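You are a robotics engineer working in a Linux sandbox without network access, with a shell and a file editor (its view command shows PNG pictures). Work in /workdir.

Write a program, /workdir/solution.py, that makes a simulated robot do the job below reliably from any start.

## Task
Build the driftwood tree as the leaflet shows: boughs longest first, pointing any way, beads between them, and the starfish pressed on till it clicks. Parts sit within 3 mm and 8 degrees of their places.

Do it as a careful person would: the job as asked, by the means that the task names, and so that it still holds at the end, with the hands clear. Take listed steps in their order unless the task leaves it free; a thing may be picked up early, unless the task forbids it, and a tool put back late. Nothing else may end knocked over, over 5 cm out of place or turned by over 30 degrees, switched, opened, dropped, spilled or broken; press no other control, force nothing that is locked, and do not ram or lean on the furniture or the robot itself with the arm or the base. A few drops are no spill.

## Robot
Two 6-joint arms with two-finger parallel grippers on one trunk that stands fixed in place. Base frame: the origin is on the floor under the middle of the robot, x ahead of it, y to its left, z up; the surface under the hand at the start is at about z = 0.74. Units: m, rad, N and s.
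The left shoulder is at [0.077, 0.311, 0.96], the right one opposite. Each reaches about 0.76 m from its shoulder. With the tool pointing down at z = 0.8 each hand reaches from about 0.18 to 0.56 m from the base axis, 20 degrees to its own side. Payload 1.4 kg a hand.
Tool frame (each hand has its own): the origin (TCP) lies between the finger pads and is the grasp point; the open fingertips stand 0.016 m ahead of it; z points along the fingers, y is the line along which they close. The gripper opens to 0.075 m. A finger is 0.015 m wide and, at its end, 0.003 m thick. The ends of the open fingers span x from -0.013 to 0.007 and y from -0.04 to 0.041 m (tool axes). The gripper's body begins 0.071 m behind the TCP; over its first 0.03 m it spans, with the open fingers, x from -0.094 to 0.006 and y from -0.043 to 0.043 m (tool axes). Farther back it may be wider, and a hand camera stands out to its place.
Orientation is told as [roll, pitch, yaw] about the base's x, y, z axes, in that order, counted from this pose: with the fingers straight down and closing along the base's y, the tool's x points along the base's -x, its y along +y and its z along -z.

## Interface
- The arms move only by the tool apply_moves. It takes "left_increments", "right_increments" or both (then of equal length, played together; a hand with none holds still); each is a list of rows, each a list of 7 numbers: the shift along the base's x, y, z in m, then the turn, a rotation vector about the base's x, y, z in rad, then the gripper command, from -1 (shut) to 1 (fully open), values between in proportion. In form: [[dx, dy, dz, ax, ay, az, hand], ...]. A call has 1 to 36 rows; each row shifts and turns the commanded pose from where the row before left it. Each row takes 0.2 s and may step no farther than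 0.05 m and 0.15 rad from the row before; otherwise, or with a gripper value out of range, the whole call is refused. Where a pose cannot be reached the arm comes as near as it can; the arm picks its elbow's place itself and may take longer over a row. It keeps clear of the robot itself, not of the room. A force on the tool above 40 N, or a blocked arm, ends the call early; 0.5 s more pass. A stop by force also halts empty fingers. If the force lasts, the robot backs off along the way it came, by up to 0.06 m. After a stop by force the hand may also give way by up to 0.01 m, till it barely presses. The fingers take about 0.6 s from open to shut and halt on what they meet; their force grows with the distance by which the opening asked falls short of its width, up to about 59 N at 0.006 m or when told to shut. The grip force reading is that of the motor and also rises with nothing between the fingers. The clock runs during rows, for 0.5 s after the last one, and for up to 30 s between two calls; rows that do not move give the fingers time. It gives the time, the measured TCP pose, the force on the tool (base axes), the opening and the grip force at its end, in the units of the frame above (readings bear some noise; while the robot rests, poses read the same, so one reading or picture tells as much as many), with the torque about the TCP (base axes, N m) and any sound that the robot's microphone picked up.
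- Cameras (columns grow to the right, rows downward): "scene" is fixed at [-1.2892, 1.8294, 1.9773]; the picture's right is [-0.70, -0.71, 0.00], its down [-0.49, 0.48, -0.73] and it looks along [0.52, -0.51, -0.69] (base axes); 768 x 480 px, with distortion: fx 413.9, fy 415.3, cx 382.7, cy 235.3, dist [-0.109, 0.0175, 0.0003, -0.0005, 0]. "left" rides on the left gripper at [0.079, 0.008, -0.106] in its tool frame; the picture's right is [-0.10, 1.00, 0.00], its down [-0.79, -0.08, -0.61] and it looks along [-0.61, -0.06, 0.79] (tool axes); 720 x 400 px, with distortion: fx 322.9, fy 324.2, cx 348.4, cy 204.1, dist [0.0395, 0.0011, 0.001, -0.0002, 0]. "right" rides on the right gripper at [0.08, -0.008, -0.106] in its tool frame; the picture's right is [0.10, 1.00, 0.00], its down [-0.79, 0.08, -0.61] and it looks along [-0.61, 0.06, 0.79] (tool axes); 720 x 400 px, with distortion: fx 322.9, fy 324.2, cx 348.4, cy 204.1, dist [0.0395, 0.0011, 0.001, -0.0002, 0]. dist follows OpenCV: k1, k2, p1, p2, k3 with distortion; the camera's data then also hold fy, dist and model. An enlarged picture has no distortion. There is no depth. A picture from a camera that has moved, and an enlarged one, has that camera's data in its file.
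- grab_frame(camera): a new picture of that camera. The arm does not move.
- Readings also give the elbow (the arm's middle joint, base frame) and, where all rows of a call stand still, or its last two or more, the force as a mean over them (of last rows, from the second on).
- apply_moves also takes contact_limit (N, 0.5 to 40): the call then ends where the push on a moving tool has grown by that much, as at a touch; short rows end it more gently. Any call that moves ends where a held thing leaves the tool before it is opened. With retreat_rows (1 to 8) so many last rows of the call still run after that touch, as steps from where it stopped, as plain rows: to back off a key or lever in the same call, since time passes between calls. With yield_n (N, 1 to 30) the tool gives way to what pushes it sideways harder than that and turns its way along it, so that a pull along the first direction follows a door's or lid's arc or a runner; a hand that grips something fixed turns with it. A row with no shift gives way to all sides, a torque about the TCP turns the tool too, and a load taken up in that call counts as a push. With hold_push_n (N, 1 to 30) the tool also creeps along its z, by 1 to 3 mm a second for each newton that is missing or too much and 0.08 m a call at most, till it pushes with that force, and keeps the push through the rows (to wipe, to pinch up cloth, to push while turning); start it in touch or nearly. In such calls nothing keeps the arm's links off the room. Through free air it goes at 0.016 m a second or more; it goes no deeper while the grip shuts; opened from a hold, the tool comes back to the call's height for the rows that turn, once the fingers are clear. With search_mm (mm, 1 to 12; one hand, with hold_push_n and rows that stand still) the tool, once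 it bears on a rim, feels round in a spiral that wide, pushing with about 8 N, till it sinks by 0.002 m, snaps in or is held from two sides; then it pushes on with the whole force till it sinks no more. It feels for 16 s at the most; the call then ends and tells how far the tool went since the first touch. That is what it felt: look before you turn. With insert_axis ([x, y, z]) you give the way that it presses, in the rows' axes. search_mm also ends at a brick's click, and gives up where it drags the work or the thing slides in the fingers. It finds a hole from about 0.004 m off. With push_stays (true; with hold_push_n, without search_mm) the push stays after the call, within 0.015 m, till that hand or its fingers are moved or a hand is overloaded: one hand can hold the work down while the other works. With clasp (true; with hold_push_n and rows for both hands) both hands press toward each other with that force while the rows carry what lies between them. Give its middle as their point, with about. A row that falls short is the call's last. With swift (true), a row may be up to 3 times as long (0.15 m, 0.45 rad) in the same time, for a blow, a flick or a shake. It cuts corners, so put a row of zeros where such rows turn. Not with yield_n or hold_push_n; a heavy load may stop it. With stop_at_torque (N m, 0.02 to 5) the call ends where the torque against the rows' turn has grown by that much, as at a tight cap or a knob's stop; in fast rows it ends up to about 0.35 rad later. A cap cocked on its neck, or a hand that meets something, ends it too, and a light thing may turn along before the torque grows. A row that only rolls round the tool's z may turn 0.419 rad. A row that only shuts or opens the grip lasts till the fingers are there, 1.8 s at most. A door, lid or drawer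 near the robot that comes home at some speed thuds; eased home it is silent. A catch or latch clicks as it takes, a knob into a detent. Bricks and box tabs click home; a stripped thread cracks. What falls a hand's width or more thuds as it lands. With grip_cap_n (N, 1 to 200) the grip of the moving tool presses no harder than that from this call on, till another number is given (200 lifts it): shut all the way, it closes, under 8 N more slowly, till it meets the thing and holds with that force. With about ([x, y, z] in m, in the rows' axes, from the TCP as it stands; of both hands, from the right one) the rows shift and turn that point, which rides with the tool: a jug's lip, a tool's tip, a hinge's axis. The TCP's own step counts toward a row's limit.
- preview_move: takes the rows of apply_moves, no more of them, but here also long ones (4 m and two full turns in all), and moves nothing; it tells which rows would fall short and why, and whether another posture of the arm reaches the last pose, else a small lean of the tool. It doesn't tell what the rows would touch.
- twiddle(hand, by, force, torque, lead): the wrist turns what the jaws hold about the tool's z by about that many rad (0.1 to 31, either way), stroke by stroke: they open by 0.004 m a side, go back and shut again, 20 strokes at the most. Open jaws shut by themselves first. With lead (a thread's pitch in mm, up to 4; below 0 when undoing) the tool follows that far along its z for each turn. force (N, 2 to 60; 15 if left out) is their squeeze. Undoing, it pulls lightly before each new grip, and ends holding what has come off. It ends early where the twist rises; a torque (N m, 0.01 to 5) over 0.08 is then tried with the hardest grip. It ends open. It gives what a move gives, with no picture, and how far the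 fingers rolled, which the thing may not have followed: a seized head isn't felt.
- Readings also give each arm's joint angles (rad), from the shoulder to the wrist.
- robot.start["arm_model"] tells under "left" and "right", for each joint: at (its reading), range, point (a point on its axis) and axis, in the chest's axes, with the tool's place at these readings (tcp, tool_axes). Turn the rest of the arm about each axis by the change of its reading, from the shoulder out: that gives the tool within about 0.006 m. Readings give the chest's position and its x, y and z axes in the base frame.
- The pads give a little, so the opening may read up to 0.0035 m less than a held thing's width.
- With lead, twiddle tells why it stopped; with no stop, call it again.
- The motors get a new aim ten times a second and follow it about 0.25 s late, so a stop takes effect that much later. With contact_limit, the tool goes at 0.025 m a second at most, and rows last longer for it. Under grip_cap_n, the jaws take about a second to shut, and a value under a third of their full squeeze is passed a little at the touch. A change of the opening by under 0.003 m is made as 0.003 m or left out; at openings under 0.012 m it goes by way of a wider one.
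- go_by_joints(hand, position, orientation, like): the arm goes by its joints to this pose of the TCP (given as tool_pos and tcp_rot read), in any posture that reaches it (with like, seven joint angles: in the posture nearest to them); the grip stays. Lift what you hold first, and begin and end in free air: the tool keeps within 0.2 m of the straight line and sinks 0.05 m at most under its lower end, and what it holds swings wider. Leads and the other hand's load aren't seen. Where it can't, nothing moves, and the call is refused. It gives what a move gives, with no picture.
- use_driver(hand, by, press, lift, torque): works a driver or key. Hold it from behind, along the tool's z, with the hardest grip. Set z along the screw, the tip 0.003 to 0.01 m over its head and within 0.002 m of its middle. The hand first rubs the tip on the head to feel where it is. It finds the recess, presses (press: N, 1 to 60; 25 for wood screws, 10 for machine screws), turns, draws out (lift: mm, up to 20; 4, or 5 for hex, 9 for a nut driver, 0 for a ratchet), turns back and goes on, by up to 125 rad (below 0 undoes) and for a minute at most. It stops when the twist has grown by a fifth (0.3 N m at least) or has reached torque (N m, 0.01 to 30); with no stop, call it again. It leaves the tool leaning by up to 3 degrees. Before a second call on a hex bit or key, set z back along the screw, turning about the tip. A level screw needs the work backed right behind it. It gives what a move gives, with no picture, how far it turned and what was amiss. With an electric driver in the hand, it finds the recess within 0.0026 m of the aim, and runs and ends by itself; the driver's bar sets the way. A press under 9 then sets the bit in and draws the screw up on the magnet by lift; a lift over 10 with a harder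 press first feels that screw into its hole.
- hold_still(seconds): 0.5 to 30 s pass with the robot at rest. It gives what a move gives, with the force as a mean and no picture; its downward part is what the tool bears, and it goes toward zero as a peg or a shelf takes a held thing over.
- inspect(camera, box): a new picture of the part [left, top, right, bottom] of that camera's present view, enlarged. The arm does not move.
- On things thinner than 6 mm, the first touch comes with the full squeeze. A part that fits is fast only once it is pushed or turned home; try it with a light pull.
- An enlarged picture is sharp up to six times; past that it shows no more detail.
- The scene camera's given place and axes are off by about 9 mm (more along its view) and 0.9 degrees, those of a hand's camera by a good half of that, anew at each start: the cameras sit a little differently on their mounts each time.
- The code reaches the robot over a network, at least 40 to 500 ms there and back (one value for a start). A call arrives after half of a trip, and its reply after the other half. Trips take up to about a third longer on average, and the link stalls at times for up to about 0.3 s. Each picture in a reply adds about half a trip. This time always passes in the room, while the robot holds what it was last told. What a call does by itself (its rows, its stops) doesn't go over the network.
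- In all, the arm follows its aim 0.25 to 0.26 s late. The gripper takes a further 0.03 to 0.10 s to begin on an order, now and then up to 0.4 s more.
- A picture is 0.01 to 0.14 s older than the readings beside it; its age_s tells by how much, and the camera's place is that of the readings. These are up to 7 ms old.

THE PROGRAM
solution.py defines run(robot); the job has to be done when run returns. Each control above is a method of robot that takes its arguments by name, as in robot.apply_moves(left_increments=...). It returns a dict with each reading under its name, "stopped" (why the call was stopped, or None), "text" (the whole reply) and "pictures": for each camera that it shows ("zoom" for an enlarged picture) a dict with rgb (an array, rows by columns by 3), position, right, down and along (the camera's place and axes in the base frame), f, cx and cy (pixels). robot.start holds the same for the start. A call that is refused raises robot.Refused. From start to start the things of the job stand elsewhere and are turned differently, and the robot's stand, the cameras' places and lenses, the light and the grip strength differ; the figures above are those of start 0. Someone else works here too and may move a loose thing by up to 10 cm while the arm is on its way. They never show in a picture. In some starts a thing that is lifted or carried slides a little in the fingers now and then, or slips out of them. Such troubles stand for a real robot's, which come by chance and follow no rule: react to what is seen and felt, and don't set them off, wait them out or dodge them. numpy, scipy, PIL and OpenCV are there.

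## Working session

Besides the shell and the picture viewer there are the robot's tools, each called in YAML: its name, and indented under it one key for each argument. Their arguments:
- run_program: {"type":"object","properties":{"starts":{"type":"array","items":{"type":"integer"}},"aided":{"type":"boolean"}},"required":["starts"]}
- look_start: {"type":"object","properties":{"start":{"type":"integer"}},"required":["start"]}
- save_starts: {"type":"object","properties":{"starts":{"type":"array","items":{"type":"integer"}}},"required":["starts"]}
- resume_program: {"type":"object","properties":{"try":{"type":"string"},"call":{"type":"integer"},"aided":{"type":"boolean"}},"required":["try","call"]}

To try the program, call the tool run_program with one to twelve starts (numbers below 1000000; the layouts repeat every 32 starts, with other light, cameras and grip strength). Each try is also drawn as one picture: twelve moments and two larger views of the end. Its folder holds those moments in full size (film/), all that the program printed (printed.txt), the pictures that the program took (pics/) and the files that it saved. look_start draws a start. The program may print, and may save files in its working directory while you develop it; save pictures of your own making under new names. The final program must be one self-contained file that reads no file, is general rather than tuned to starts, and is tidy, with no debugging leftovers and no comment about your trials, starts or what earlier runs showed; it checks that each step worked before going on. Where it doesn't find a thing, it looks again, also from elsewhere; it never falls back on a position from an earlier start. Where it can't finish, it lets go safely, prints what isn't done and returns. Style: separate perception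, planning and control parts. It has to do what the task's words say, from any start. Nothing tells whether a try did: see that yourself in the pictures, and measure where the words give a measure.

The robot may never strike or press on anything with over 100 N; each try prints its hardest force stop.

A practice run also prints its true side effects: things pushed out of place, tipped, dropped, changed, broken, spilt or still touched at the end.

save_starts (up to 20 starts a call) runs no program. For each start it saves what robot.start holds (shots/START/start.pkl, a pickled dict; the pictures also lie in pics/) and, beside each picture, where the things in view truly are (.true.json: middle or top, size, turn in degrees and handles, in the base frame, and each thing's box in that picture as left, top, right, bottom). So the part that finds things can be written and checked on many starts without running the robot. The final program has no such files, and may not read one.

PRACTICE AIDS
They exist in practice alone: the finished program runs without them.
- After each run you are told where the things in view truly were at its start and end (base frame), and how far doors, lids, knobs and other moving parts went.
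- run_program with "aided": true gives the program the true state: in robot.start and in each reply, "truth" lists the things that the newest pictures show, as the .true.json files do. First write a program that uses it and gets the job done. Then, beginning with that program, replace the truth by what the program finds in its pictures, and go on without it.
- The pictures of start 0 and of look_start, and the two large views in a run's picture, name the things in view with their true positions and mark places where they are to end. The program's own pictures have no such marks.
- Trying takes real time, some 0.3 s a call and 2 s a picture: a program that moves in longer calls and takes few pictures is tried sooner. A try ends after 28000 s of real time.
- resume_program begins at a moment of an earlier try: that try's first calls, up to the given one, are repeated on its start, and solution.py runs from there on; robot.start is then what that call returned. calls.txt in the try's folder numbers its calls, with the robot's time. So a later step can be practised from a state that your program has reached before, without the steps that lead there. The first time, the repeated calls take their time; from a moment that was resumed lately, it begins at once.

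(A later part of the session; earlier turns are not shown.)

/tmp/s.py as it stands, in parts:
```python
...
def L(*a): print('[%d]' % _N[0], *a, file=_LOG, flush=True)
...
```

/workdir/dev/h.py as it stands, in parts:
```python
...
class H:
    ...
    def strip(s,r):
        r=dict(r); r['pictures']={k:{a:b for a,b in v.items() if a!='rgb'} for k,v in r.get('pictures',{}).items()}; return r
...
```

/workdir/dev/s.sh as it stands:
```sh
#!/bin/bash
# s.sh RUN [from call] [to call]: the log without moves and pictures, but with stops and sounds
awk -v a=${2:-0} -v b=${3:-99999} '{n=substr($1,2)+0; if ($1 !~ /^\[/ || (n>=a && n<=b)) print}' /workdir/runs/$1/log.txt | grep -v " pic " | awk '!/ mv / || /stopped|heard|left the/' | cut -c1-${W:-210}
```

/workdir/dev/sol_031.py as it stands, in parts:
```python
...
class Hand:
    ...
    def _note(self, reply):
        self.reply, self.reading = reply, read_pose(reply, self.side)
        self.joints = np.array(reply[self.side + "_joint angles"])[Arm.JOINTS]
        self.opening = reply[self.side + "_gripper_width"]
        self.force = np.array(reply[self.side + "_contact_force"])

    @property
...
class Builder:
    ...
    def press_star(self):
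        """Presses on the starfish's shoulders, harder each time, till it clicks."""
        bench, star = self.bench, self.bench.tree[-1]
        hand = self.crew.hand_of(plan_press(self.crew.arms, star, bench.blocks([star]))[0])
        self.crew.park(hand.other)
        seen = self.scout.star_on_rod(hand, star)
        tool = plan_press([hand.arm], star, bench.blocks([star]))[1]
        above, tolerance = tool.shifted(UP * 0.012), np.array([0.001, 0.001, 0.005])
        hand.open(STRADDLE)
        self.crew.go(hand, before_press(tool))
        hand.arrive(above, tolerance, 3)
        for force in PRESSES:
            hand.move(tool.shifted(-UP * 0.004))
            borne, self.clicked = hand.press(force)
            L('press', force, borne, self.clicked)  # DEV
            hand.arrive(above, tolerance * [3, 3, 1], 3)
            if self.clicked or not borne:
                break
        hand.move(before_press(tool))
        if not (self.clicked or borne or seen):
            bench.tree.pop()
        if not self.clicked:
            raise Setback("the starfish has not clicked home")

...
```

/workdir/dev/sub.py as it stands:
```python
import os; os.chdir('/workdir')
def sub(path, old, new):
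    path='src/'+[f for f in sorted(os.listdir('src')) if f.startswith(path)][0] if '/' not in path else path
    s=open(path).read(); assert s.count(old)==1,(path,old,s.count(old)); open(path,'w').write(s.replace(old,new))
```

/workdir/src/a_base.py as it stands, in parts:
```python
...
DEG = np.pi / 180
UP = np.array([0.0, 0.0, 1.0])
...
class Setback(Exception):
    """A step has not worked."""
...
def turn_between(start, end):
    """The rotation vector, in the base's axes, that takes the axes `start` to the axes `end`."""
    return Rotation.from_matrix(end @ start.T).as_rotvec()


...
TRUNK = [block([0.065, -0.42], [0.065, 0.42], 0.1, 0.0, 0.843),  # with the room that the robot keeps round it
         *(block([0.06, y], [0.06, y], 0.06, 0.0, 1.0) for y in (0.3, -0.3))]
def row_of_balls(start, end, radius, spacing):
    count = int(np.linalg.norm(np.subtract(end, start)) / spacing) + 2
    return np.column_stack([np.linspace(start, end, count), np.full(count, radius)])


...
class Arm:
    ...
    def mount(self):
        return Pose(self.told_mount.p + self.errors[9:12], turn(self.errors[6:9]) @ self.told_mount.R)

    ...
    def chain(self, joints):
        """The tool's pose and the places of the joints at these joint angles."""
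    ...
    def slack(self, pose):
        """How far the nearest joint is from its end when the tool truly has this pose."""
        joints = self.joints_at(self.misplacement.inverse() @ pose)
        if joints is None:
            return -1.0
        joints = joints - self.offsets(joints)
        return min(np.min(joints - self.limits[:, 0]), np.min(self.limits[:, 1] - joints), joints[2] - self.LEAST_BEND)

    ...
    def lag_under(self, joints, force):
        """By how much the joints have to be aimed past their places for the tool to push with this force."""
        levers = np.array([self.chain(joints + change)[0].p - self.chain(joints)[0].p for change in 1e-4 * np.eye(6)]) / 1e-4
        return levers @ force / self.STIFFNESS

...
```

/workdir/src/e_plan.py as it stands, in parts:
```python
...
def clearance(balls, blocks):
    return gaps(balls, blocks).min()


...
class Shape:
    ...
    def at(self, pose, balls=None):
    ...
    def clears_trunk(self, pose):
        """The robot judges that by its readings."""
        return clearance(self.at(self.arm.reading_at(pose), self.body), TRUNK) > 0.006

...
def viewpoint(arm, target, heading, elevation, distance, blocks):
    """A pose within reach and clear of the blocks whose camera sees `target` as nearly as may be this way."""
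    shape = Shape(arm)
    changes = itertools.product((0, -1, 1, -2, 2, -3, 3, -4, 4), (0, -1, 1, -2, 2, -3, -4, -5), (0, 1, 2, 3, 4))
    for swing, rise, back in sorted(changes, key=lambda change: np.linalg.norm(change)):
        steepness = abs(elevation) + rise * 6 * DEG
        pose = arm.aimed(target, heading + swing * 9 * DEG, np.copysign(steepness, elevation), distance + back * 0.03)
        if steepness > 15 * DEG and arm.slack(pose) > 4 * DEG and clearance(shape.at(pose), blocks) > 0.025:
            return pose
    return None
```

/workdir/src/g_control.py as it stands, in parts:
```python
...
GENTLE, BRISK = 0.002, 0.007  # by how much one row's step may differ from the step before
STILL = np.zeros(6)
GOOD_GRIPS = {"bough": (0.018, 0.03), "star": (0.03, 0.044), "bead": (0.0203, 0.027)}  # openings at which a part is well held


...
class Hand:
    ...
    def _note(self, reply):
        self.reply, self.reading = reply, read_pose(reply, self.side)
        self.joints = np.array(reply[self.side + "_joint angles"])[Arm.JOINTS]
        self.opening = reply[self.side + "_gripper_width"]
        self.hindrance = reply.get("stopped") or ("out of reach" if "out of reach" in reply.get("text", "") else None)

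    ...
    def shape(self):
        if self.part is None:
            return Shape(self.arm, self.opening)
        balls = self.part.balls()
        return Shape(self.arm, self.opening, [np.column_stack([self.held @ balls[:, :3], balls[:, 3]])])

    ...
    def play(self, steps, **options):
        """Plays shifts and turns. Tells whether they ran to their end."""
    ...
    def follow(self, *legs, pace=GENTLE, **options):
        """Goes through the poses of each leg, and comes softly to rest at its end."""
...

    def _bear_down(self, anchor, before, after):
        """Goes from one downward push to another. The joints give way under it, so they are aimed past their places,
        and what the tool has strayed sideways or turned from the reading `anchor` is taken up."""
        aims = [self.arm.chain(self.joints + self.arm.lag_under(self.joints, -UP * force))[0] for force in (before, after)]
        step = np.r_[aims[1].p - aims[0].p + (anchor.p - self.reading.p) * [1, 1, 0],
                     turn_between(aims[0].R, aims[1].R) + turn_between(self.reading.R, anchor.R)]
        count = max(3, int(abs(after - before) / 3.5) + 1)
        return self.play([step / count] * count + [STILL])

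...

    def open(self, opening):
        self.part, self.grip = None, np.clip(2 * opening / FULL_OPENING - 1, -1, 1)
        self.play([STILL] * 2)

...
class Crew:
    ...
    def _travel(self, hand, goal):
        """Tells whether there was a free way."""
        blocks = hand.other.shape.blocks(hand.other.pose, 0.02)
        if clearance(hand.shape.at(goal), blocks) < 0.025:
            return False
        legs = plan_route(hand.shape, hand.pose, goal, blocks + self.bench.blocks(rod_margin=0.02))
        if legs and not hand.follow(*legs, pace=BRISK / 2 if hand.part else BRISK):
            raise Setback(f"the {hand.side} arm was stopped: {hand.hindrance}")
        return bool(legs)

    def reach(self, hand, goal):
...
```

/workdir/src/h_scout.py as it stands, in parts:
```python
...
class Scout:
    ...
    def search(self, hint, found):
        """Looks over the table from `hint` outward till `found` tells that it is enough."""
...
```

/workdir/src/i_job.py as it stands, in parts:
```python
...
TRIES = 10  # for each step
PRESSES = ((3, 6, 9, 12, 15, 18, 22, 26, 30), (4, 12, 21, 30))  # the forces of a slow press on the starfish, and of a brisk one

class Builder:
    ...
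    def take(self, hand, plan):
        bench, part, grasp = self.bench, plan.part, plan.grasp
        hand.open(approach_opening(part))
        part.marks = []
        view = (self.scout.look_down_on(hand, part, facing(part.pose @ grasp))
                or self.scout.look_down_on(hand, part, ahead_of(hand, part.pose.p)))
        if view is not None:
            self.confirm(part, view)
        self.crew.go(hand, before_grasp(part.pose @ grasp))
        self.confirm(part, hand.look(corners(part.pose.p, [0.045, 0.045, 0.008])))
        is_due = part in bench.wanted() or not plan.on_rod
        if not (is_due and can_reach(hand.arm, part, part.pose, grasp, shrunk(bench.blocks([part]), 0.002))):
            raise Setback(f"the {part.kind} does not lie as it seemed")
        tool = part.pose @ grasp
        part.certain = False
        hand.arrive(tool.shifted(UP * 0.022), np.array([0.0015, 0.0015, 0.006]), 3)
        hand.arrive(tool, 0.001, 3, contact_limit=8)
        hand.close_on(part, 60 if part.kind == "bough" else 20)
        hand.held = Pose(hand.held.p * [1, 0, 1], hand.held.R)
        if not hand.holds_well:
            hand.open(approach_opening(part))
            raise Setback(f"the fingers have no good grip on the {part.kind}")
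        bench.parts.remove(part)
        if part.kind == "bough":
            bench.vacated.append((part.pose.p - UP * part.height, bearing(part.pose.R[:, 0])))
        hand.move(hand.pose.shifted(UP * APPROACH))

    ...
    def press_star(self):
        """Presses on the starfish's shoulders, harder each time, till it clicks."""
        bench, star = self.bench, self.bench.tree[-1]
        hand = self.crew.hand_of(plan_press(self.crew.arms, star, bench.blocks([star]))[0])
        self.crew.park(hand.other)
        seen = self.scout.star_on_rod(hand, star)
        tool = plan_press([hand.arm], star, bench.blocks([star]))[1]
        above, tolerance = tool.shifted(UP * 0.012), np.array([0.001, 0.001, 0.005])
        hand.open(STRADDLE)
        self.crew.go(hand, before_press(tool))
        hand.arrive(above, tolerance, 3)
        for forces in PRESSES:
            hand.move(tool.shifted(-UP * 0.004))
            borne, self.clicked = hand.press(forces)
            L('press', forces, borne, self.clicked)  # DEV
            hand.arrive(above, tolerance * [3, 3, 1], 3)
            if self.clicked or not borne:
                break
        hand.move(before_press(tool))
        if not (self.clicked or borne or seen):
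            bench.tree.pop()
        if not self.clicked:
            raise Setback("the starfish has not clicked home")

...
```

```bash
cd /workdir; for r in 48 33 40; do grep "_bear_down" runs/036_start$r/log.txt | tail -3 | sed 's/_bear_down\/press\/press_star\/step//; s/(left hand): the arm was blocked.*/BLOCKED/; s/(right hand): the arm was blocked.*/BLOCKED/; s/  */ /g; s/, / /g' | cut -c1-170; done; dev/s.sh 036_start43 | grep "plan.*star\|SETBACK" | head -5; n=$(grep -m1 "plan 15" runs/036_start43/log.txt | cut -d']' -f1 | tr -d '['); awk -v a=$n '{n=substr($1,2)+0; if (n>=a && n<=a+62) print}' runs/036_start43/log.txt | sed 's/  */ /g; s/, / /g; s/hand out of reach approached as far as the arm can//' | cut -c1-220
```

```text
[724] mv l 4 d [ -5.3 3.2 -38.3] p [0.5141 0.141 1.0413] F [-0.6 -0.6 4.9] w 0.0259 0.2
[725] mv l 4 d [-20.7 11.1 -72.5] p [0.5148 0.1422 1.0343] F [-1.7 0.7 12.1] w 0.0259 0.6
[726] mv l 4 d [-39.9 19.5 -70.9] p [0.5144 0.1419 1.0426] F [-2.4 1.6 3.5] w 0.0259 0.0 heard: snap stopped in row 4 BLOCKED
[717] mv r 4 d [ -5.5 -4.7 -26.3] p [0.461 0.0663 1.029] F [-1.1 -1.9 9.5] w 0.0264 0.9
[718] mv r 4 d [ -5.6 -6.6 -25.5] p [0.461 0.0654 1.0268] F [-3.8 -2.0 12.4] w 0.0264 0.3
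[719] mv r 4 d [ -7.1 -6.6 -24.5] p [0.4613 0.0683 1.0396] F [0.2 0.2 0.2] w 0.0264 0.1 heard: snap stopped in row 4 BLOCKED
[649] mv r 4 d [ -4.8 -3. -41.9] p [0.4558 0.066 1.0456] F [0.1 -0.2 4.4] w 0.0264 0.0
[650] mv r 4 d [-18.5 -15.6 -79.5] p [0.4543 0.0663 1.0393] F [-0.5 -0.5 12.4] w 0.0267 0.5
[651] mv r 4 d [-35.3 -29.3 -78.1] p [0.4515 0.0659 1.047] F [-2.4 -1.1 1.6] w 0.0264 0.5 heard: snap stopped in row 4 BLOCKED
[186] plan 4 star 0.030 [0.3695 0.0711 0.7527] left False [ 0.0149  0.     -0.0111]
[411] SETBACK the fingers have no good grip on the white
[547] plan 15 star 0.030 [0.2477 0.0508 0.7486] left True [ 0.0082  0.     -0.012 ]
[558] SETBACK the star has slipped out of the left hand
[592] SETBACK the right arm was stopped: out of reach
[547] pic 138 l look_at/look_down_on/_place_star
[547] plan 15 star 0.030 [0.2477 0.0508 0.7486] left True [ 0.0082 0. -0.012 ]
[548] mv l 2 open/take/carry_out/step d [0. 0. 0.] p [0.2305 0.0411 0.8272] F [0.6 0.8 -0.4] w 0.056 0.0
[549] mv l 17 _travel/reach/look_at d [ 26. -10.3 4.2] p [0.2558 0.0308 0.8328] F [-0.7 0.0 -0.4] w 0.056 0.1
[550] pic 139 l look_at/look_down_on/take
[550] refit 0.67 miss 0.9
[551] mv l 12 _travel/reach/go d [-18.5 3.3 -18. ] p [0.2381 0.0326 0.8149] F [0.1 0.1 0.5] w 0.056 0.1
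[552] pic 140 l take/carry_out/step
[552] refit 0.66 miss 1.8
[553] mv l 11 arrive/take d [ 10.5 9.9 -38.3] p [0.2492 0.0425 0.7775] F [-0.3 0.3 0.0] w 0.056 0.1
[554] mv l 9 arrive/take d [ -0.3 -0.5 -23.4] p [0.2494 0.042 0.7564] F [0.2 1.6 2.9] w 0.0558 0.1
[555] mv l 4 arrive/take d [-0.5 0. -2.3] p [0.2495 0.0418 0.7563] F [0.5 1.2 4.5] w 0.0558 0.0
[556] mv l 4 arrive/take d [-0.6 0.2 -2.2] p [0.2494 0.0415 0.756] F [-0.2 2.4 4.3] w 0.0558 0.1
[557] mv l 2 close_on/take/carry_out/step d [0. 0. 0.] p [0.2479 0.0403 0.756] F [0.9 0.9 4.5] w 0.04 16.2
[558] mv l 14 take/carry_out d [-0.4 1.1 60.5] p [0.2474 0.0449 0.8025] F [1.7 -1.6 -1.0] w 0.005 0.1 stopped in row 11 (left hand): the held thing left the tool; the commanded pose is now the measured one
[558] SETBACK the star has slipped out of the left hand
[559] mv l 2 open/let_go/free_hands/step d [0. 0. 0.] p [0.2472 0.0442 0.8028] F [1.4 -1.2 -0.6] w 0.056 0.2
[560] mv l 13 let_go/free_hands d [12.8 5.3 48.4] p [0.2578 0.0499 0.8486] F [-0.5 0.5 -1.3] w 0.056 0.1
[561] mv l 21 _travel/reach/look_at d [-29.5 19.3 35.9] p [0.2304 0.0696 0.8848] F [-0.3 0.5 -0.2] w 0.056 0.0
[562] pic 141 l look_at/search/let_go
[563] mv l 8 _travel/reach/look_at d [-27.9 0.6 3.5] p [0.2035 0.0698 0.8889] F [0.1 -0.5 0.1] w 0.056 0.0
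[564] pic 142 l look_at/look_down_on/_place_star
[565] mv l 15 _travel/reach/look_at d [ 30.3 65.6 -27.9] p [0.2333 0.1356 0.8619] F [-0.2 -0.8 -0.4] w 0.056 0.0
[566] pic 143 l look_at/look_down_on/_place_star
[567] mv l 26 _travel/reach/look_at d [-61.1 -77.7 19.3] p [0.1707 0.0589 0.8804] F [-0.2 0.6 0.0] w 0.056 0.1
[568] pic 144 l look_at/look_down_on/_place_star
[569] mv l 22 _travel/reach/look_at d [103.1 330.8 149.7] p [0.2743 0.3885 1.0288] F [-0.7 -0.2 0.0] w 0.056 0.1
[570] mv r 25 _travel/reach/look_at d [ -84.1 408.2 -152.8] p [0.2022 0.0269 0.8818] F [0.7 -0.8 0.9] w 0.075 0.1
[571] pic 145 r look_at/look_down_on/_place_star
[572] mv r 14 _travel/reach/look_at d [-58.4 -13.4 5.7] p [0.1444 0.0127 0.8856] F [0.0 -0.2 0.2] w 0.075 0.1
[573] pic 146 r look_at/look_down_on/_place_star
[574] mv r 24 _travel/reach/look_at d [ 90.7 -11.8 -45.1] p [0.2358 0.003 0.8437] F [-0.8 0.1 0.9] w 0.075 0.1
[575] pic 147 r look_at/look_down_on/_place_star
[576] mv r 25 _travel/reach/look_at d [ 50.4 -383.2 186.4] p [0.2862 -0.3803 1.0266] F [-1.1 0.5 0.0] w 0.075 0.0
[577] mv l 26 _travel/reach/look_at d [ 14.8 -326.8 -142.9] p [0.288 0.0631 0.8872] F [0.3 -0.1 0.2] w 0.056 0.0
[578] pic 148 l look_at/search/let_go
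[579] mv l 21 _travel/reach/look_at d [-15.1 164.5 24.4] p [0.2744 0.2246 0.9126] F [0.9 -0.4 0.7] w 0.056 0.1
[580] pic 149 l look_at/search/let_go
[581] mv r 18 _travel/reach/look_at d [ 2.9 259.1 -150.5] p [0.2881 -0.1212 0.8782] F [0.3 -0.2 -0.4] w 0.075 0.0
[582] pic 150 r look_at/search/let_go
[583] mv l 22 _travel/reach/look_at d [ -63.9 -159.8 -36.4] p [0.2101 0.0674 0.8766] F [-0.8 0.1 -0.8] w 0.056 0.1
[584] pic 151 l look_at/look_down_on/_place_star
[585] mv l 17 _travel/reach/look_at d [ 31.6 49.8 -49. ] p [0.2413 0.1163 0.8269] F [-0.9 0.9 0.0] w 0.056 0.0
[586] pic 152 l look_at/look_down_on/_place_star
[587] mv l 26 _travel/reach/look_at d [-86.6 -44. 61.5] p [0.1551 0.0731 0.8873] F [-0.1 -0.3 0.5] w 0.056 0.0
[588] pic 153 l look_at/look_down_on/_place_star
[589] mv l 21 _travel/reach/look_at d [118.7 317.3 142.7] p [0.2734 0.3899 1.0305] F [0.8 0.1 -1.1] w 0.056 0.1
[590] mv r 15 _travel/reach/look_at d [-73.6 178.4 -7.8] p [0.2161 0.056 0.8709] F [0.0 -1.0 -0.4] w 0.075 0.0
[591] pic 154 r look_at/look_down_on/_place_star
[592] mv r 14 _travel/reach/look_at d [-58.7 -28.5 9.8] p [0.2007 0.053 0.8725] F [0.8 1.7 0.1] w 0.075 0.2 right : row 4 (row 4: the arm would meet the robot's body; short by 0.005 m and 0.052 rad)
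[592] SETBACK the right arm was stopped: out of reach
[593] mv r 27 _travel/reach/look_at d [ 84.1 -433.1 158.3] p [0.2841 -0.3799 1.0317] F [0.2 0.6 0.0] w 0.075 0.0
[594] mv l 27 _travel/reach/look_at d [ -63.1 -325.1 -154.4] p [0.2097 0.0653 0.8781] F [-0.1 -0.1 0.0] w 0.056 0.1
[595] pic 155 l look_at/look_down_on/_place_star
[596] mv l 17 _travel/reach/look_at d [ 32.1 51.5 -50.9] p [0.2436 0.1158 0.8258] F [0.1 -0.6 -0.1] w 0.056 0.1
[597] pic 156 l look_at/look_down_on/_place_star
[598] mv l 26 _travel/reach/look_at d [-88.9 -43.7 62.7] p [0.1541 0.0732 0.8883] F [0.2 -0.2 -0.5] w 0.056 0.0
[599] pic 157 l look_at/look_down_on/_place_star
[600] mv l 21 _travel/reach/look_at d [119.8 317. 141.9] p [0.2735 0.3891 1.0307] F [0.3 0.0 -0.3] w 0.056 0.0
[601] mv r 27 _travel/reach/look_at d [ -69.7 437.1 -161.5] p [0.2157 0.056 0.8731] F [0.3 0.2 -0.2] w 0.075 0.0
[602] pic 158 r look_at/look_down_on/_place_star
[603] mv r 14 _travel/reach/look_at d [-58. -28.4 7.8] p [0.1998 0.0523 0.8732] F [1.0 0.7 0.3] w 0.075 0.2 right : row 4 (row 4: the arm would meet the robot's body; short by 0.006 m and 0.052 rad)
[603] SETBACK the right arm was stopped: out of reach
[604] mv r 27 _travel/reach/look_at d [ 85. -432.4 157.6] p [0.2872 -0.3791 1.0326] F [0.1 -0.2 0.8] w 0.075 0.0
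[605] mv l 27 _travel/reach/look_at d [ -63.1 -324.3 -154.5] p [0.2098 0.0655 0.8765] F [-0.1 1.0 -0.3] w 0.056 0.1
[606] pic 159 l look_at/look_down_on/_place_star
[607] mv l 17 _travel/reach/look_at d [ 31.7 51.4 -48.6] p [0.2428 0.1164 0.828] F [-0.5 -1.6 0.3] w 0.056 0.0
[608] pic 160 l look_at/look_down_on/_place_star
[609] mv l 26 _travel/reach/look_at d [-87.9 -44.1 60.3] p [0.1548 0.0724 0.8868] F [0.2 0.2 0.8] w 0.056 0.0
```

```bash
cd /workdir; cat dev/v.py; python3 dev/v.py 036_start43 4 0.55 "[138,139,140,141,142,143,144,145,146,147,151,152]"
```

```text
exec(open('/workdir/dev/ld.py').read())
V=views(sys.argv[1]); cols=int(sys.argv[2]); sc=float(sys.argv[3]); I=eval(sys.argv[4]) if len(sys.argv)>4 else range(len(V)); ims=[]
for i in I:
    im=bgr(V[i]).copy()
    for p,c in getattr(V[i],'dots',[]): dot(im,p,c,4)
    cv2.putText(im,'%d %s %s'%(i,V[i].side[0],V[i].who[0]),(5,20),0,.7,(0,0,255),2); ims.append(im)
mont(ims,cols,'/workdir/pics/a.png',sc)
```

View /workdir/pics/a.png

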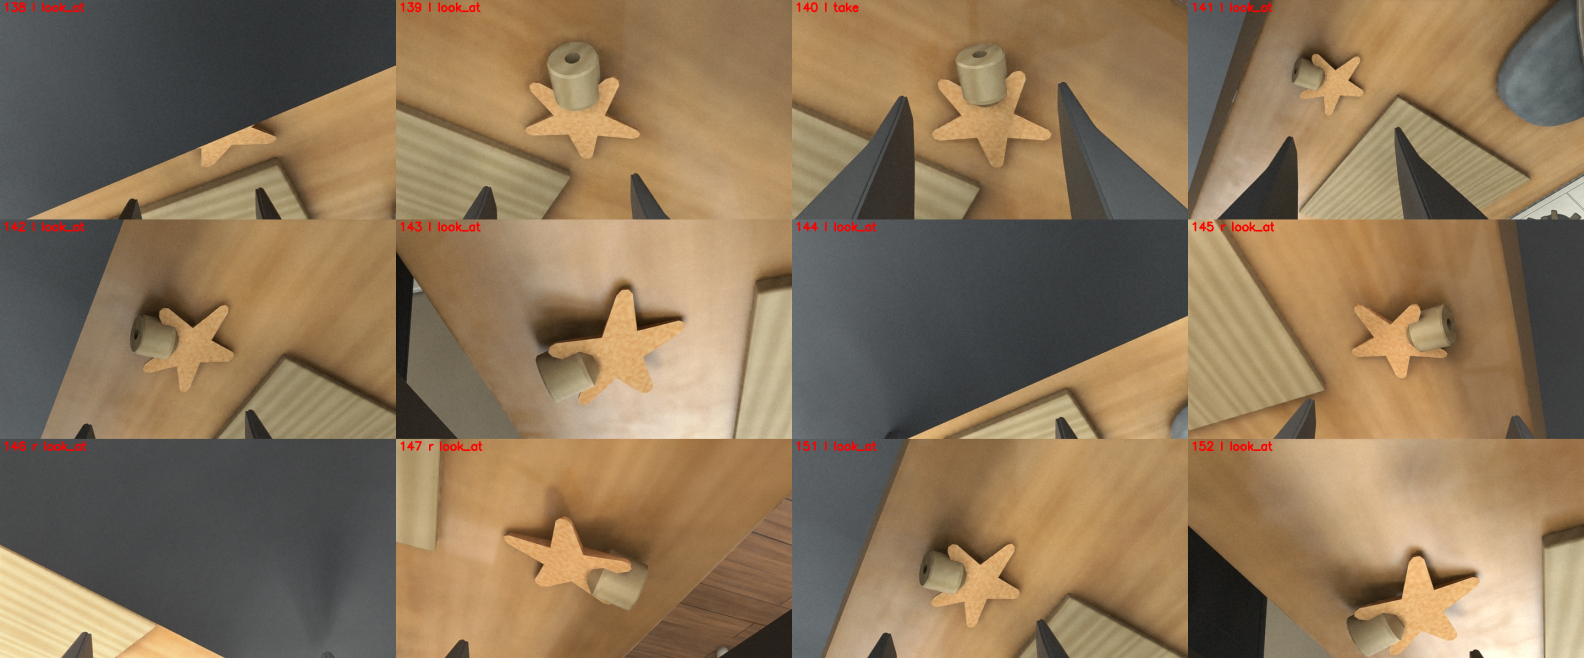

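```bash
cd /workdir; cat > dev/t49.py <<'EOF'
import re,glob
for r in sorted(glob.glob('/workdir/runs/0[3-9][0-9]_*')):
    try: T=open(r+'/log.txt').read().split('\n')
    except: continue
    for i,l in enumerate(T):
        if ' plan ' in l and ' star ' in l:
            o=[]
            for m in T[i+1:]:
                if ' plan ' in m: break
                w=re.search(r'F (\[[^\]]*\]) w (\S+) (\S+)',m)
                if w and 'close_on' in m: o.append('F%s w%s/%s'%(eval(w[1])[2],w[2],w[3]))
                elif w and re.search(r'mv . \d+ take',m): o.append('up '+w[2])
                elif 'topper' in m and 'truth' in m: o.append('t'+m.split(',')[-1].strip(' )'))
                elif 'lean' in m: o.append('L'+','.join('%.0f'%float(x) for x in re.findall(r'\[([^\]]*)\]',m)[2].split()))
                elif ' lower [' in m: o.append('lag%.0f'%float(m.split()[-1].strip(']') or m.split()[-2]))
                elif 'SETBACK' in m: o.append('!'+m[-25:]); break
            print(r[-11:].replace('start',''),re.sub(r' +',' ',l.split(']',2)[2]),*o)
EOF
python3 dev/t49.py | grep -v "^033_48" | cut -c1-200
```

```text
/030_0  left False [ 0.0095 0. -0.008 ] F2.1 w0.0414/16.7 up 0.0414
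/030_0  left True [ 0.008 0. -0.012] F3.2 w0.0407/16.2 up 0.0407 t2 t2 lag5
/030_2  right False [ 0.0102 0. -0.0167] ! star is not where it was
/030_2  right False [ 0.0072 0. -0.0154] F0.7 w0.0386/16.2 up 0.0386
/030_2  right True [ 0.0112 0. -0.012 ] F2.2 w0.0382/15.9 up 0.0378 t12 t13 t13 lag11 !ped out of the right hand
033_38  left True [ 0.0156 0. -0.012 ] F1.4 w0.0362/17.5 up 0.0362 t6 t6 lag4 !fish has not clicked home
033_43  left False [ 0.0148 0. -0.0111] F1.5 w0.038/16.4 up 0.0375
033_51  left False [ 0.0133 0. -0.0101] F-0.1 w0.0403/16.4 up 0.0403
033_51  left True [ 0.0102 0. -0.0135] F5.3 w0.0389/16.1 up 0.0389 t4 t4 lag6
/033_9  left True [ 0.0126 0. -0.012 ] F3.6 w0.0379/16.7 up 0.0379 t4 lag7
036_33  right False [ 0.0105 0. -0.0169] F2.7 w0.0378/16.7 up 0.0378
036_33  right True [ 0.0089 0. -0.012 ] F1.4 w0.0409/16.8 up 0.0409 L-2,-2 t1 L-2,-2 t0 L-2,-3 t0 lag10 L6,3 t10 L0,1 t4 L0,1 t4 lag5 !fish has not clicked home
036_36  left False [ 0.0149 0. -0.0164] F0.0 w0.0371/16.4 up 0.0371
036_36  left True [ 0.0097 0. -0.012 ] F3.7 w0.0398/15.8 up 0.0398 L2,-1 t4 L3,-1 t5 lag7 !fish has not clicked home
036_38  left True [ 0.0155 0. -0.012 ] F2.0 w0.0362/17.4 up 0.0362 L1,1 t3 L1,1 t3 lag4
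036_40  right True [ 0.0121 0. -0.012 ] F2.1 w0.0387/17.1 up 0.0387 L2,-1 t3 L3,0 t4 lag7 !fish has not clicked home
036_43  left False [ 0.0149 0. -0.0111] F1.2 w0.0385/16.7 up 0.0382
036_43  left True [ 0.0082 0. -0.012 ] F4.5 w0.04/16.2 up 0.005 !pped out of the left hand
036_43  left True [ 0.0142 0. -0.012 ] ! star is not where it was
036_48  left True [ 0.0163 0. -0.012 ] F3.7 w0.0364/16.0 up 0.036 L7,-1 t7 L-1,0 t1 lag2 !fish has not clicked home
036_67  right True [ 0.0179 0. -0.012 ] F2.0 w0.0271/17.5 ! no good grip on the star
036_67  right True [ 0.0123 0. -0.012 ] F2.3 w0.0367/15.7 up 0.0367 L5,-4 t4 L-1,-2 t2 L2,1 t3 lag5 !fish has not clicked home
036_74  right True [ 0.0116 0. -0.012 ] F2.7 w0.0386/16.8 up 0.0386 L0,3 t5 L1,2 t5 lag7 !fish has not clicked home
```

```bash
cd /workdir; cat > /tmp/ed.py <<'EOF'
exec(open('/workdir/dev/sub.py').read())
s=open('/workdir/src/g_control.py').read()
i=s.index('    def _bear_down('); j=s.index('    def open(self')
s=s[:i]+'''    def _bear_down(self, anchor, pushes):
        """Goes through these downward pushes, one a row. The joints give way under them, so they are aimed past their places.
        What the tool has strayed sideways or turned from the reading `anchor` is taken up."""
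        aims = [self.arm.chain(self.joints + self.arm.lag_under(self.joints, -UP * push))[0] for push in pushes]
        strayed = np.r_[(anchor.p - self.reading.p) * [1, 1, 0], turn_between(self.reading.R, anchor.R)]
        steps = [np.r_[b.p - a.p, turn_between(a.R, b.R)] + strayed / (len(aims) - 1) for a, b in zip(aims, aims[1:])]
        return self.play(steps + [STILL])

    def press(self, force):
        """Feels whether the tool rests on something. If so, presses down on that and lets up again.
        Tells whether it has been borne, and whether something clicked."""
        anchor = self.reading
        push = FEELING if self._bear_down(anchor, np.linspace(0, FEELING, 4)) else 0.0
        if anchor.p[2] - self.reading.p[2] > 0.015:
            return False, False
        is_let_up = self._bear_down(anchor, np.r_[np.linspace(push, force, 10), force, np.linspace(force, 0, 10)])
        clicked = any(sound in self.reply["text"] for sound in ("click", "snap"))
        if not is_let_up and self.force[2] > FEELING:
            self._bear_down(anchor, np.linspace(self.force[2], 0, 10))
        return True, clicked

'''+s[j:]
open('/workdir/src/g_control.py','w').write(s)
sub('g_','''        self.hindrance = reply''','''        self.force = np.array(reply[self.side + "_contact_force"])
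        self.hindrance = reply''')
sub('g_','''STILL = np.zeros(6)
''','''STILL = np.zeros(6)
FEELING = 3.0  # the force with which a hand feels for what it is to press
''')
sub('i_','''PRESSES = ((3, 6, 9, 12, 15, 18, 22, 26, 30), (4, 12, 21, 30))  # the forces of a slow press on the starfish, and of a brisk one''',
'''PRESSES = (20, 25, 30)  # the forces with which the starfish is pressed, one after the other
SQUEEZES = {"bough": 60, "star": 45, "bead": 20}''')
sub('i_','''        for forces in PRESSES:''','''        for force in PRESSES:''')
sub('i_','''hand.press(forces)
            L('press', forces,''','''hand.press(force)
            L('press', force,''')
sub('i_','''60 if part.kind == "bough" else 20)''','''SQUEEZES.get(part.kind, SQUEEZES["bead"]))''')
sub('g_','''        if legs and not hand.follow(*legs, pace=BRISK / 2 if hand.part else BRISK):
            raise Setback(f"the {hand.side} arm was stopped: {hand.hindrance}")
        return bool(legs)
''','''        arrived = bool(legs) and hand.follow(*legs, pace=BRISK / 2 if hand.part else BRISK)
        if legs and hand.reply["stopped"]:
            raise Setback(f"the {hand.side} arm was stopped: {hand.hindrance}")
        return arrived
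''')
sub('e_','''        if steepness > 15 * DEG and arm.slack(pose) > 4 * DEG and clearance(shape.at(pose), blocks) > 0.025:
''','''        if (steepness > 15 * DEG and arm.slack(pose) > 4 * DEG and clearance(shape.at(pose), blocks) > 0.025
                and shape.clears_trunk(pose) and clearance(row_of_balls(pose @ arm.mount.p, target, 0.01, 0.02), TRUNK) > 0):
''')
EOF
python3 /tmp/ed.py; for x in "38 bough.is.not" "74 white.is.not" "43 grip.on.the.white" "67 grip.on.the.star"; do set -- $x; n=$(grep -m1 "$2" runs/036_start$1/log.txt | cut -d']' -f1 | tr -d '['); echo == $1; awk -v a=$n '{n=substr($1,2)+0; if (n>=a-9 && n<=a+22) print}' runs/036_start$1/log.txt | grep -v "_travel\|score\|gauge" | sed 's/  */ /g; s/, / /g' | cut -c1-130; done
```

```text
== 38
[203] mv l 16 lower/thread d [ 0.2 0.4 -44.3] p [0.5073 0.1529 0.8955] F [-0.2 -0.6 -0.1] w 0.0234 17.2
[203] lower [-0.088 -0.4873 0.4004]
[204] mv l 2 open/let_go/thread/carry_out d [0. 0. 0.] p [0.5069 0.1532 0.8941] F [-0.7 0.4 -0.5] w 0.0445 0.1
[205] mv l 13 let_go/thread d [-27.9 9.9 39.7] p [0.4803 0.1634 0.9299] F [0.6 -0.4 -0.4] w 0.0445 0.0
[207] pic 67 l look_at/stack_reaches/let_go
[207] stack 4 -3.4
[207] truth ('bead' [0.507 0.145 0.816] -112.0 0)
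[207] plan 4 bough 0.162 [0.5375 0.353 0.762 ] left True [-0.0478 -0. 0.0042]
[208] mv l 2 open/take/carry_out/step d [0. 0. 0.] p [0.4528 0.1204 0.9041] F [0.3 1.2 0.9] w 0.0445 0.1
[210] pic 68 l look_at/look_down_on/take
[212] pic 69 l take/carry_out/step
[212] SETBACK the bough is not where it was
[214] pic 70 l look_at/look_down_on/_place_hole
[216] pic 71 l look_at/look_down_on/_place_hole
[220] pic 72 r look_at/look_down_on/_place_hole
[222] pic 73 r look_at/look_down_on/_place_hole
[226] pic 74 l look_at/look_down_on/_place_hole
[228] pic 75 l look_at/look_down_on/_place_hole
[230] pic 76 l look_at/look_down_on/_place_hole
[230] plan 4 bough 0.162 [0.5149 0.3329 0.762 ] left True [-0.0478 -0. 0.0042]
[231] mv l 2 open/take/carry_out/step d [0. 0. 0.] p [0.4819 0.3057 0.8329] F [-0.4 0.9 -0.3] w 0.0445 0.0
[233] pic 77 l look_at/look_down_on/take
== 74
[416] mv l 14 lower/thread d [ -0. -0.2 -33.2] p [0.5059 0.1481 0.9441] F [0.0 -0.7 1.3] w 0.0228 58.5
[416] lower [-0.1918 0.5835 0.8486]
[417] mv l 14 lower/thread d [ 0.2 -0.7 -32.8] p [0.5059 0.1472 0.912] F [0.0 0.4 0.2] w 0.0228 59.2
[417] lower [-0.2627 -0.1589 0.7339]
[418] mv l 2 open/let_go/thread/carry_out d [0. 0. 0.] p [0.5062 0.1462 0.9092] F [-0.2 0.1 -0.6] w 0.0439 0.1
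[419] mv l 13 let_go/thread d [-28.2 10. 39.9] p [0.4798 0.156 0.9477] F [-0.5 0.0 0.0] w 0.0439 0.1
[421] pic 111 l look_at/stack_reaches/let_go
[421] stack 11 -2.6
[421] truth ('bough' [0.508 0.145 0.906] -18.0 0)
[421] plan 11 white 0.030 [0.4554 0.301 0.76 ] left True [-0.0058 -0. 0.0062]
[422] mv l 2 open/take/carry_out/step d [0. 0. 0.] p [0.4587 0.1176 0.9839] F [0.0 0.7 -0.6] w 0.0439 0.2
[424] pic 112 l look_at/look_down_on/take
[424] SETBACK the white is not where it was
[426] pic 113 l look_at/look_down_on/_place_hole
[428] pic 114 l look_at/look_down_on/_place_hole
[432] pic 115 r look_at/look_down_on/_place_hole
[434] pic 116 r look_at/look_down_on/_place_hole
[434] plan 11 white 0.030 [0.49 0.4173 0.76 ] left True [-0.0056 -0.0015 0.0062]
[435] mv l 2 open/take/carry_out/step d [0. 0. 0.] p [0.2669 0.3786 1.0255] F [-0.2 0.9 0.3] w 0.0439 0.1
[437] pic 117 l look_at/look_down_on/take
[439] pic 118 l take/carry_out/step
[440] mv l 11 arrive/take d [ 14.1 6.6 -35. ] p [0.4812 0.4188 0.78] F [0.0 0.1 0.4] w 0.0439 0.0
[441] mv l 9 arrive/take d [ 0.2 0.2 -23.9] p [0.4837 0.4201 0.7581] F [-0.1 -0.2 0.6] w 0.0439 0.1
[442] mv l 4 arrive/take d [-2.3 -1.1 -2. ] p [0.4827 0.4201 0.7571] F [-0.5 0.7 0.7] w 0.0439 0.1
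[443] mv l 4 arrive/take d [-1.3 -1.1 -1. ] p [0.4829 0.4191 0.757] F [-0.2 0.3 0.3] w 0.0439 0.0
[444] mv l 2 close_on/take/carry_out/step d [0. 0. 0.] p [0.4829 0.4195 0.7568] F [-0.7 -0.9 2.5] w 0.0221 17.0
[445] mv l 14 take/carry_out d [-0.1 -0.3 60.1] p [0.4773 0.4183 0.8089] F [0.7 0.6 -1.0] w 0.0221 16.7
== 43
[403] pic 103 l look_at/look_down_on/take
[405] pic 104 l take/carry_out/step
[406] mv l 11 arrive/take d [ 16. 3.4 -37.9] p [0.34 0.3588 0.7889] F [-0.4 -0.5 0.3] w 0.044 0.0
[407] mv l 9 arrive/take d [ 0.9 -0.2 -22.7] p [0.3429 0.3595 0.7677] F [0.8 0.4 0.4] w 0.044 0.1
[408] mv l 4 arrive/take d [-2. -1. -1.4] p [0.3427 0.3589 0.767] F [-0.9 0.4 1.3] w 0.044 0.1
[409] mv l 4 arrive/take d [-1.9 -0.3 -0. ] p [0.3426 0.3588 0.767] F [0.1 -0.7 0.7] w 0.044 0.1
[410] mv l 2 close_on/take/carry_out/step d [0. 0. 0.] p [0.3423 0.3592 0.7669] F [-0.5 -0.1 0.2] w 0.0 6.4
[411] mv l 2 open/take/carry_out/step d [0. 0. 0.] p [0.3432 0.3576 0.7666] F [0.4 -0.9 1.8] w 0.0435 0.0
[411] SETBACK the fingers have no good grip on the white
[412] mv l 14 free_hands/step d [-0.9 -0. 61.5] p [0.3366 0.3571 0.8251] F [-0.8 0.8 -0.7] w 0.0437 0.0
[414] pic 105 l look_at/look_down_on/_place_hole
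[416] pic 106 l look_at/look_down_on/_place_hole
[420] pic 107 r look_at/look_down_on/_place_hole
[422] pic 108 r look_at/look_down_on/_place_hole
[422] plan 11 white 0.030 [0.3775 0.4653 0.76 ] left True [-0.0052 -0.0027 0.0062]
[423] mv l 2 open/take/carry_out/step d [0. 0. 0.] p [0.2748 0.3894 1.0299] F [-0.3 0.4 -0.4] w 0.0437 0.1
[425] pic 109 l look_at/look_down_on/take
[427] pic 110 l take/carry_out/step
[428] mv l 11 arrive/take d [ 14.4 7. -35.9] p [0.3766 0.4742 0.7912] F [-0.4 -0.4 -0.4] w 0.0437 0.2
[429] mv l 4 arrive/take d [1.9 0.5 0. ] p [0.3811 0.4762 0.7918] F [-1.1 -1.5 -0.5] w 0.0437 0.2
[430] mv l 4 arrive/take d [-2.6 -1.5 -0.1] p [0.3799 0.4748 0.7911] F [-0.5 0.8 1.0] w 0.0437 0.0
[431] mv l 9 arrive/take d [ -1.1 0.1 -24.2] p [0.3777 0.4745 0.7685] F [-0.2 -1.3 0.3] w 0.0437 0.0
[432] mv l 4 arrive/take d [ 1.1 0.4 -1.6] p [0.3787 0.4752 0.7678] F [-0.8 0.2 1.1] w 0.0437 0.0
[433] mv l 2 close_on/take/carry_out/step d [0. 0. 0.] p [0.3802 0.4756 0.7677] F [0.3 -0.6 0.2] w 0.0225 16.8
== 67
[513] pic 132 r look_at/look_down_on/take
[513] refit 0.69 miss 2.4
[515] pic 133 r take/carry_out/step
[515] refit 0.68 miss 1.0
[516] mv r 11 arrive/take d [ -5.3 14. -35.7] p [0.3493 -0.0005 0.7911] F [1.3 -0.4 0.4] w 0.0559 0.1
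[517] mv r 9 arrive/take d [ -1.2 1.2 -22.4] p [0.3488 0.0013 0.7698] F [0.8 0.7 -1.0] w 0.0559 0.1
[518] mv r 3 arrive/take d [-0.6 -0.6 -1.1] p [0.3482 0.0011 0.7683] F [0.5 0.8 0.3] w 0.0559 0.1
[519] mv r 2 close_on/take/carry_out/step d [0. 0. 0.] p [0.348 0.0007 0.767] F [-0.3 2.4 2.0] w 0.0271 17.5
[520] mv r 2 open/take/carry_out/step d [0. 0. 0.] p [0.3479 0.0006 0.7669] F [0.6 0.5 0.2] w 0.0561 0.0
[520] SETBACK the fingers have no good grip on the star
[521] mv r 14 free_hands/step d [ 0.4 -1.2 59.7] p [0.3469 -0.0018 0.8223] F [0.3 0.5 -1.0] w 0.0561 0.2
[524] pic 134 l look_at/look_down_on/_place_star
[526] pic 135 l look_at/look_down_on/_place_star
[528] pic 136 l look_at/look_down_on/_place_star
[528] plan 15 star 0.030 [0.3447 0.0104 0.7496] right True [ 0.0123 0. -0.012 ]
[529] mv r 2 open/take/carry_out/step d [0. 0. 0.] p [0.2864 -0.3775 1.0302] F [0.1 0.8 -0.1] w 0.0561 0.0
[532] pic 137 r look_at/look_down_on/take
[532] refit 0.70 miss 2.2
[534] pic 138 r take/carry_out/step
[534] refit 0.68 miss 0.2
[535] mv r 11 arrive/take d [ -5.9 12.3 -37.7] p [0.35 -0.0021 0.782] F [0.0 -1.3 0.8] w 0.0561 0.1
[536] mv r 9 arrive/take d [ -0. 1.5 -20.7] p [0.3506 0.0003 0.7644] F [-0.6 -0.3 2.2] w 0.0561 0.1
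[537] mv r 4 arrive/take d [-0.6 -0.9 -3.1] p [0.3505 0.0005 0.7642] F [0.3 1.6 2.2] w 0.0561 0.1
[538] mv r 4 arrive/take d [-0.6 -1.1 -2.9] p [0.3511 -0.0001 0.7641] F [-0.8 0.7 3.4] w 0.0559 0.0
[539] mv r 2 close_on/take/carry_out/step d [0. 0. 0.] p [0.3501 -0.0008 0.7617] F [0.4 0.6 2.3] w 0.0367 15.7
[540] mv r 14 take/carry_out d [ 0.4 -1.1 59.7] p [0.348 -0.0045 0.8106] F [-0.2 0.2 -0.7] w 0.0367 17.1
```

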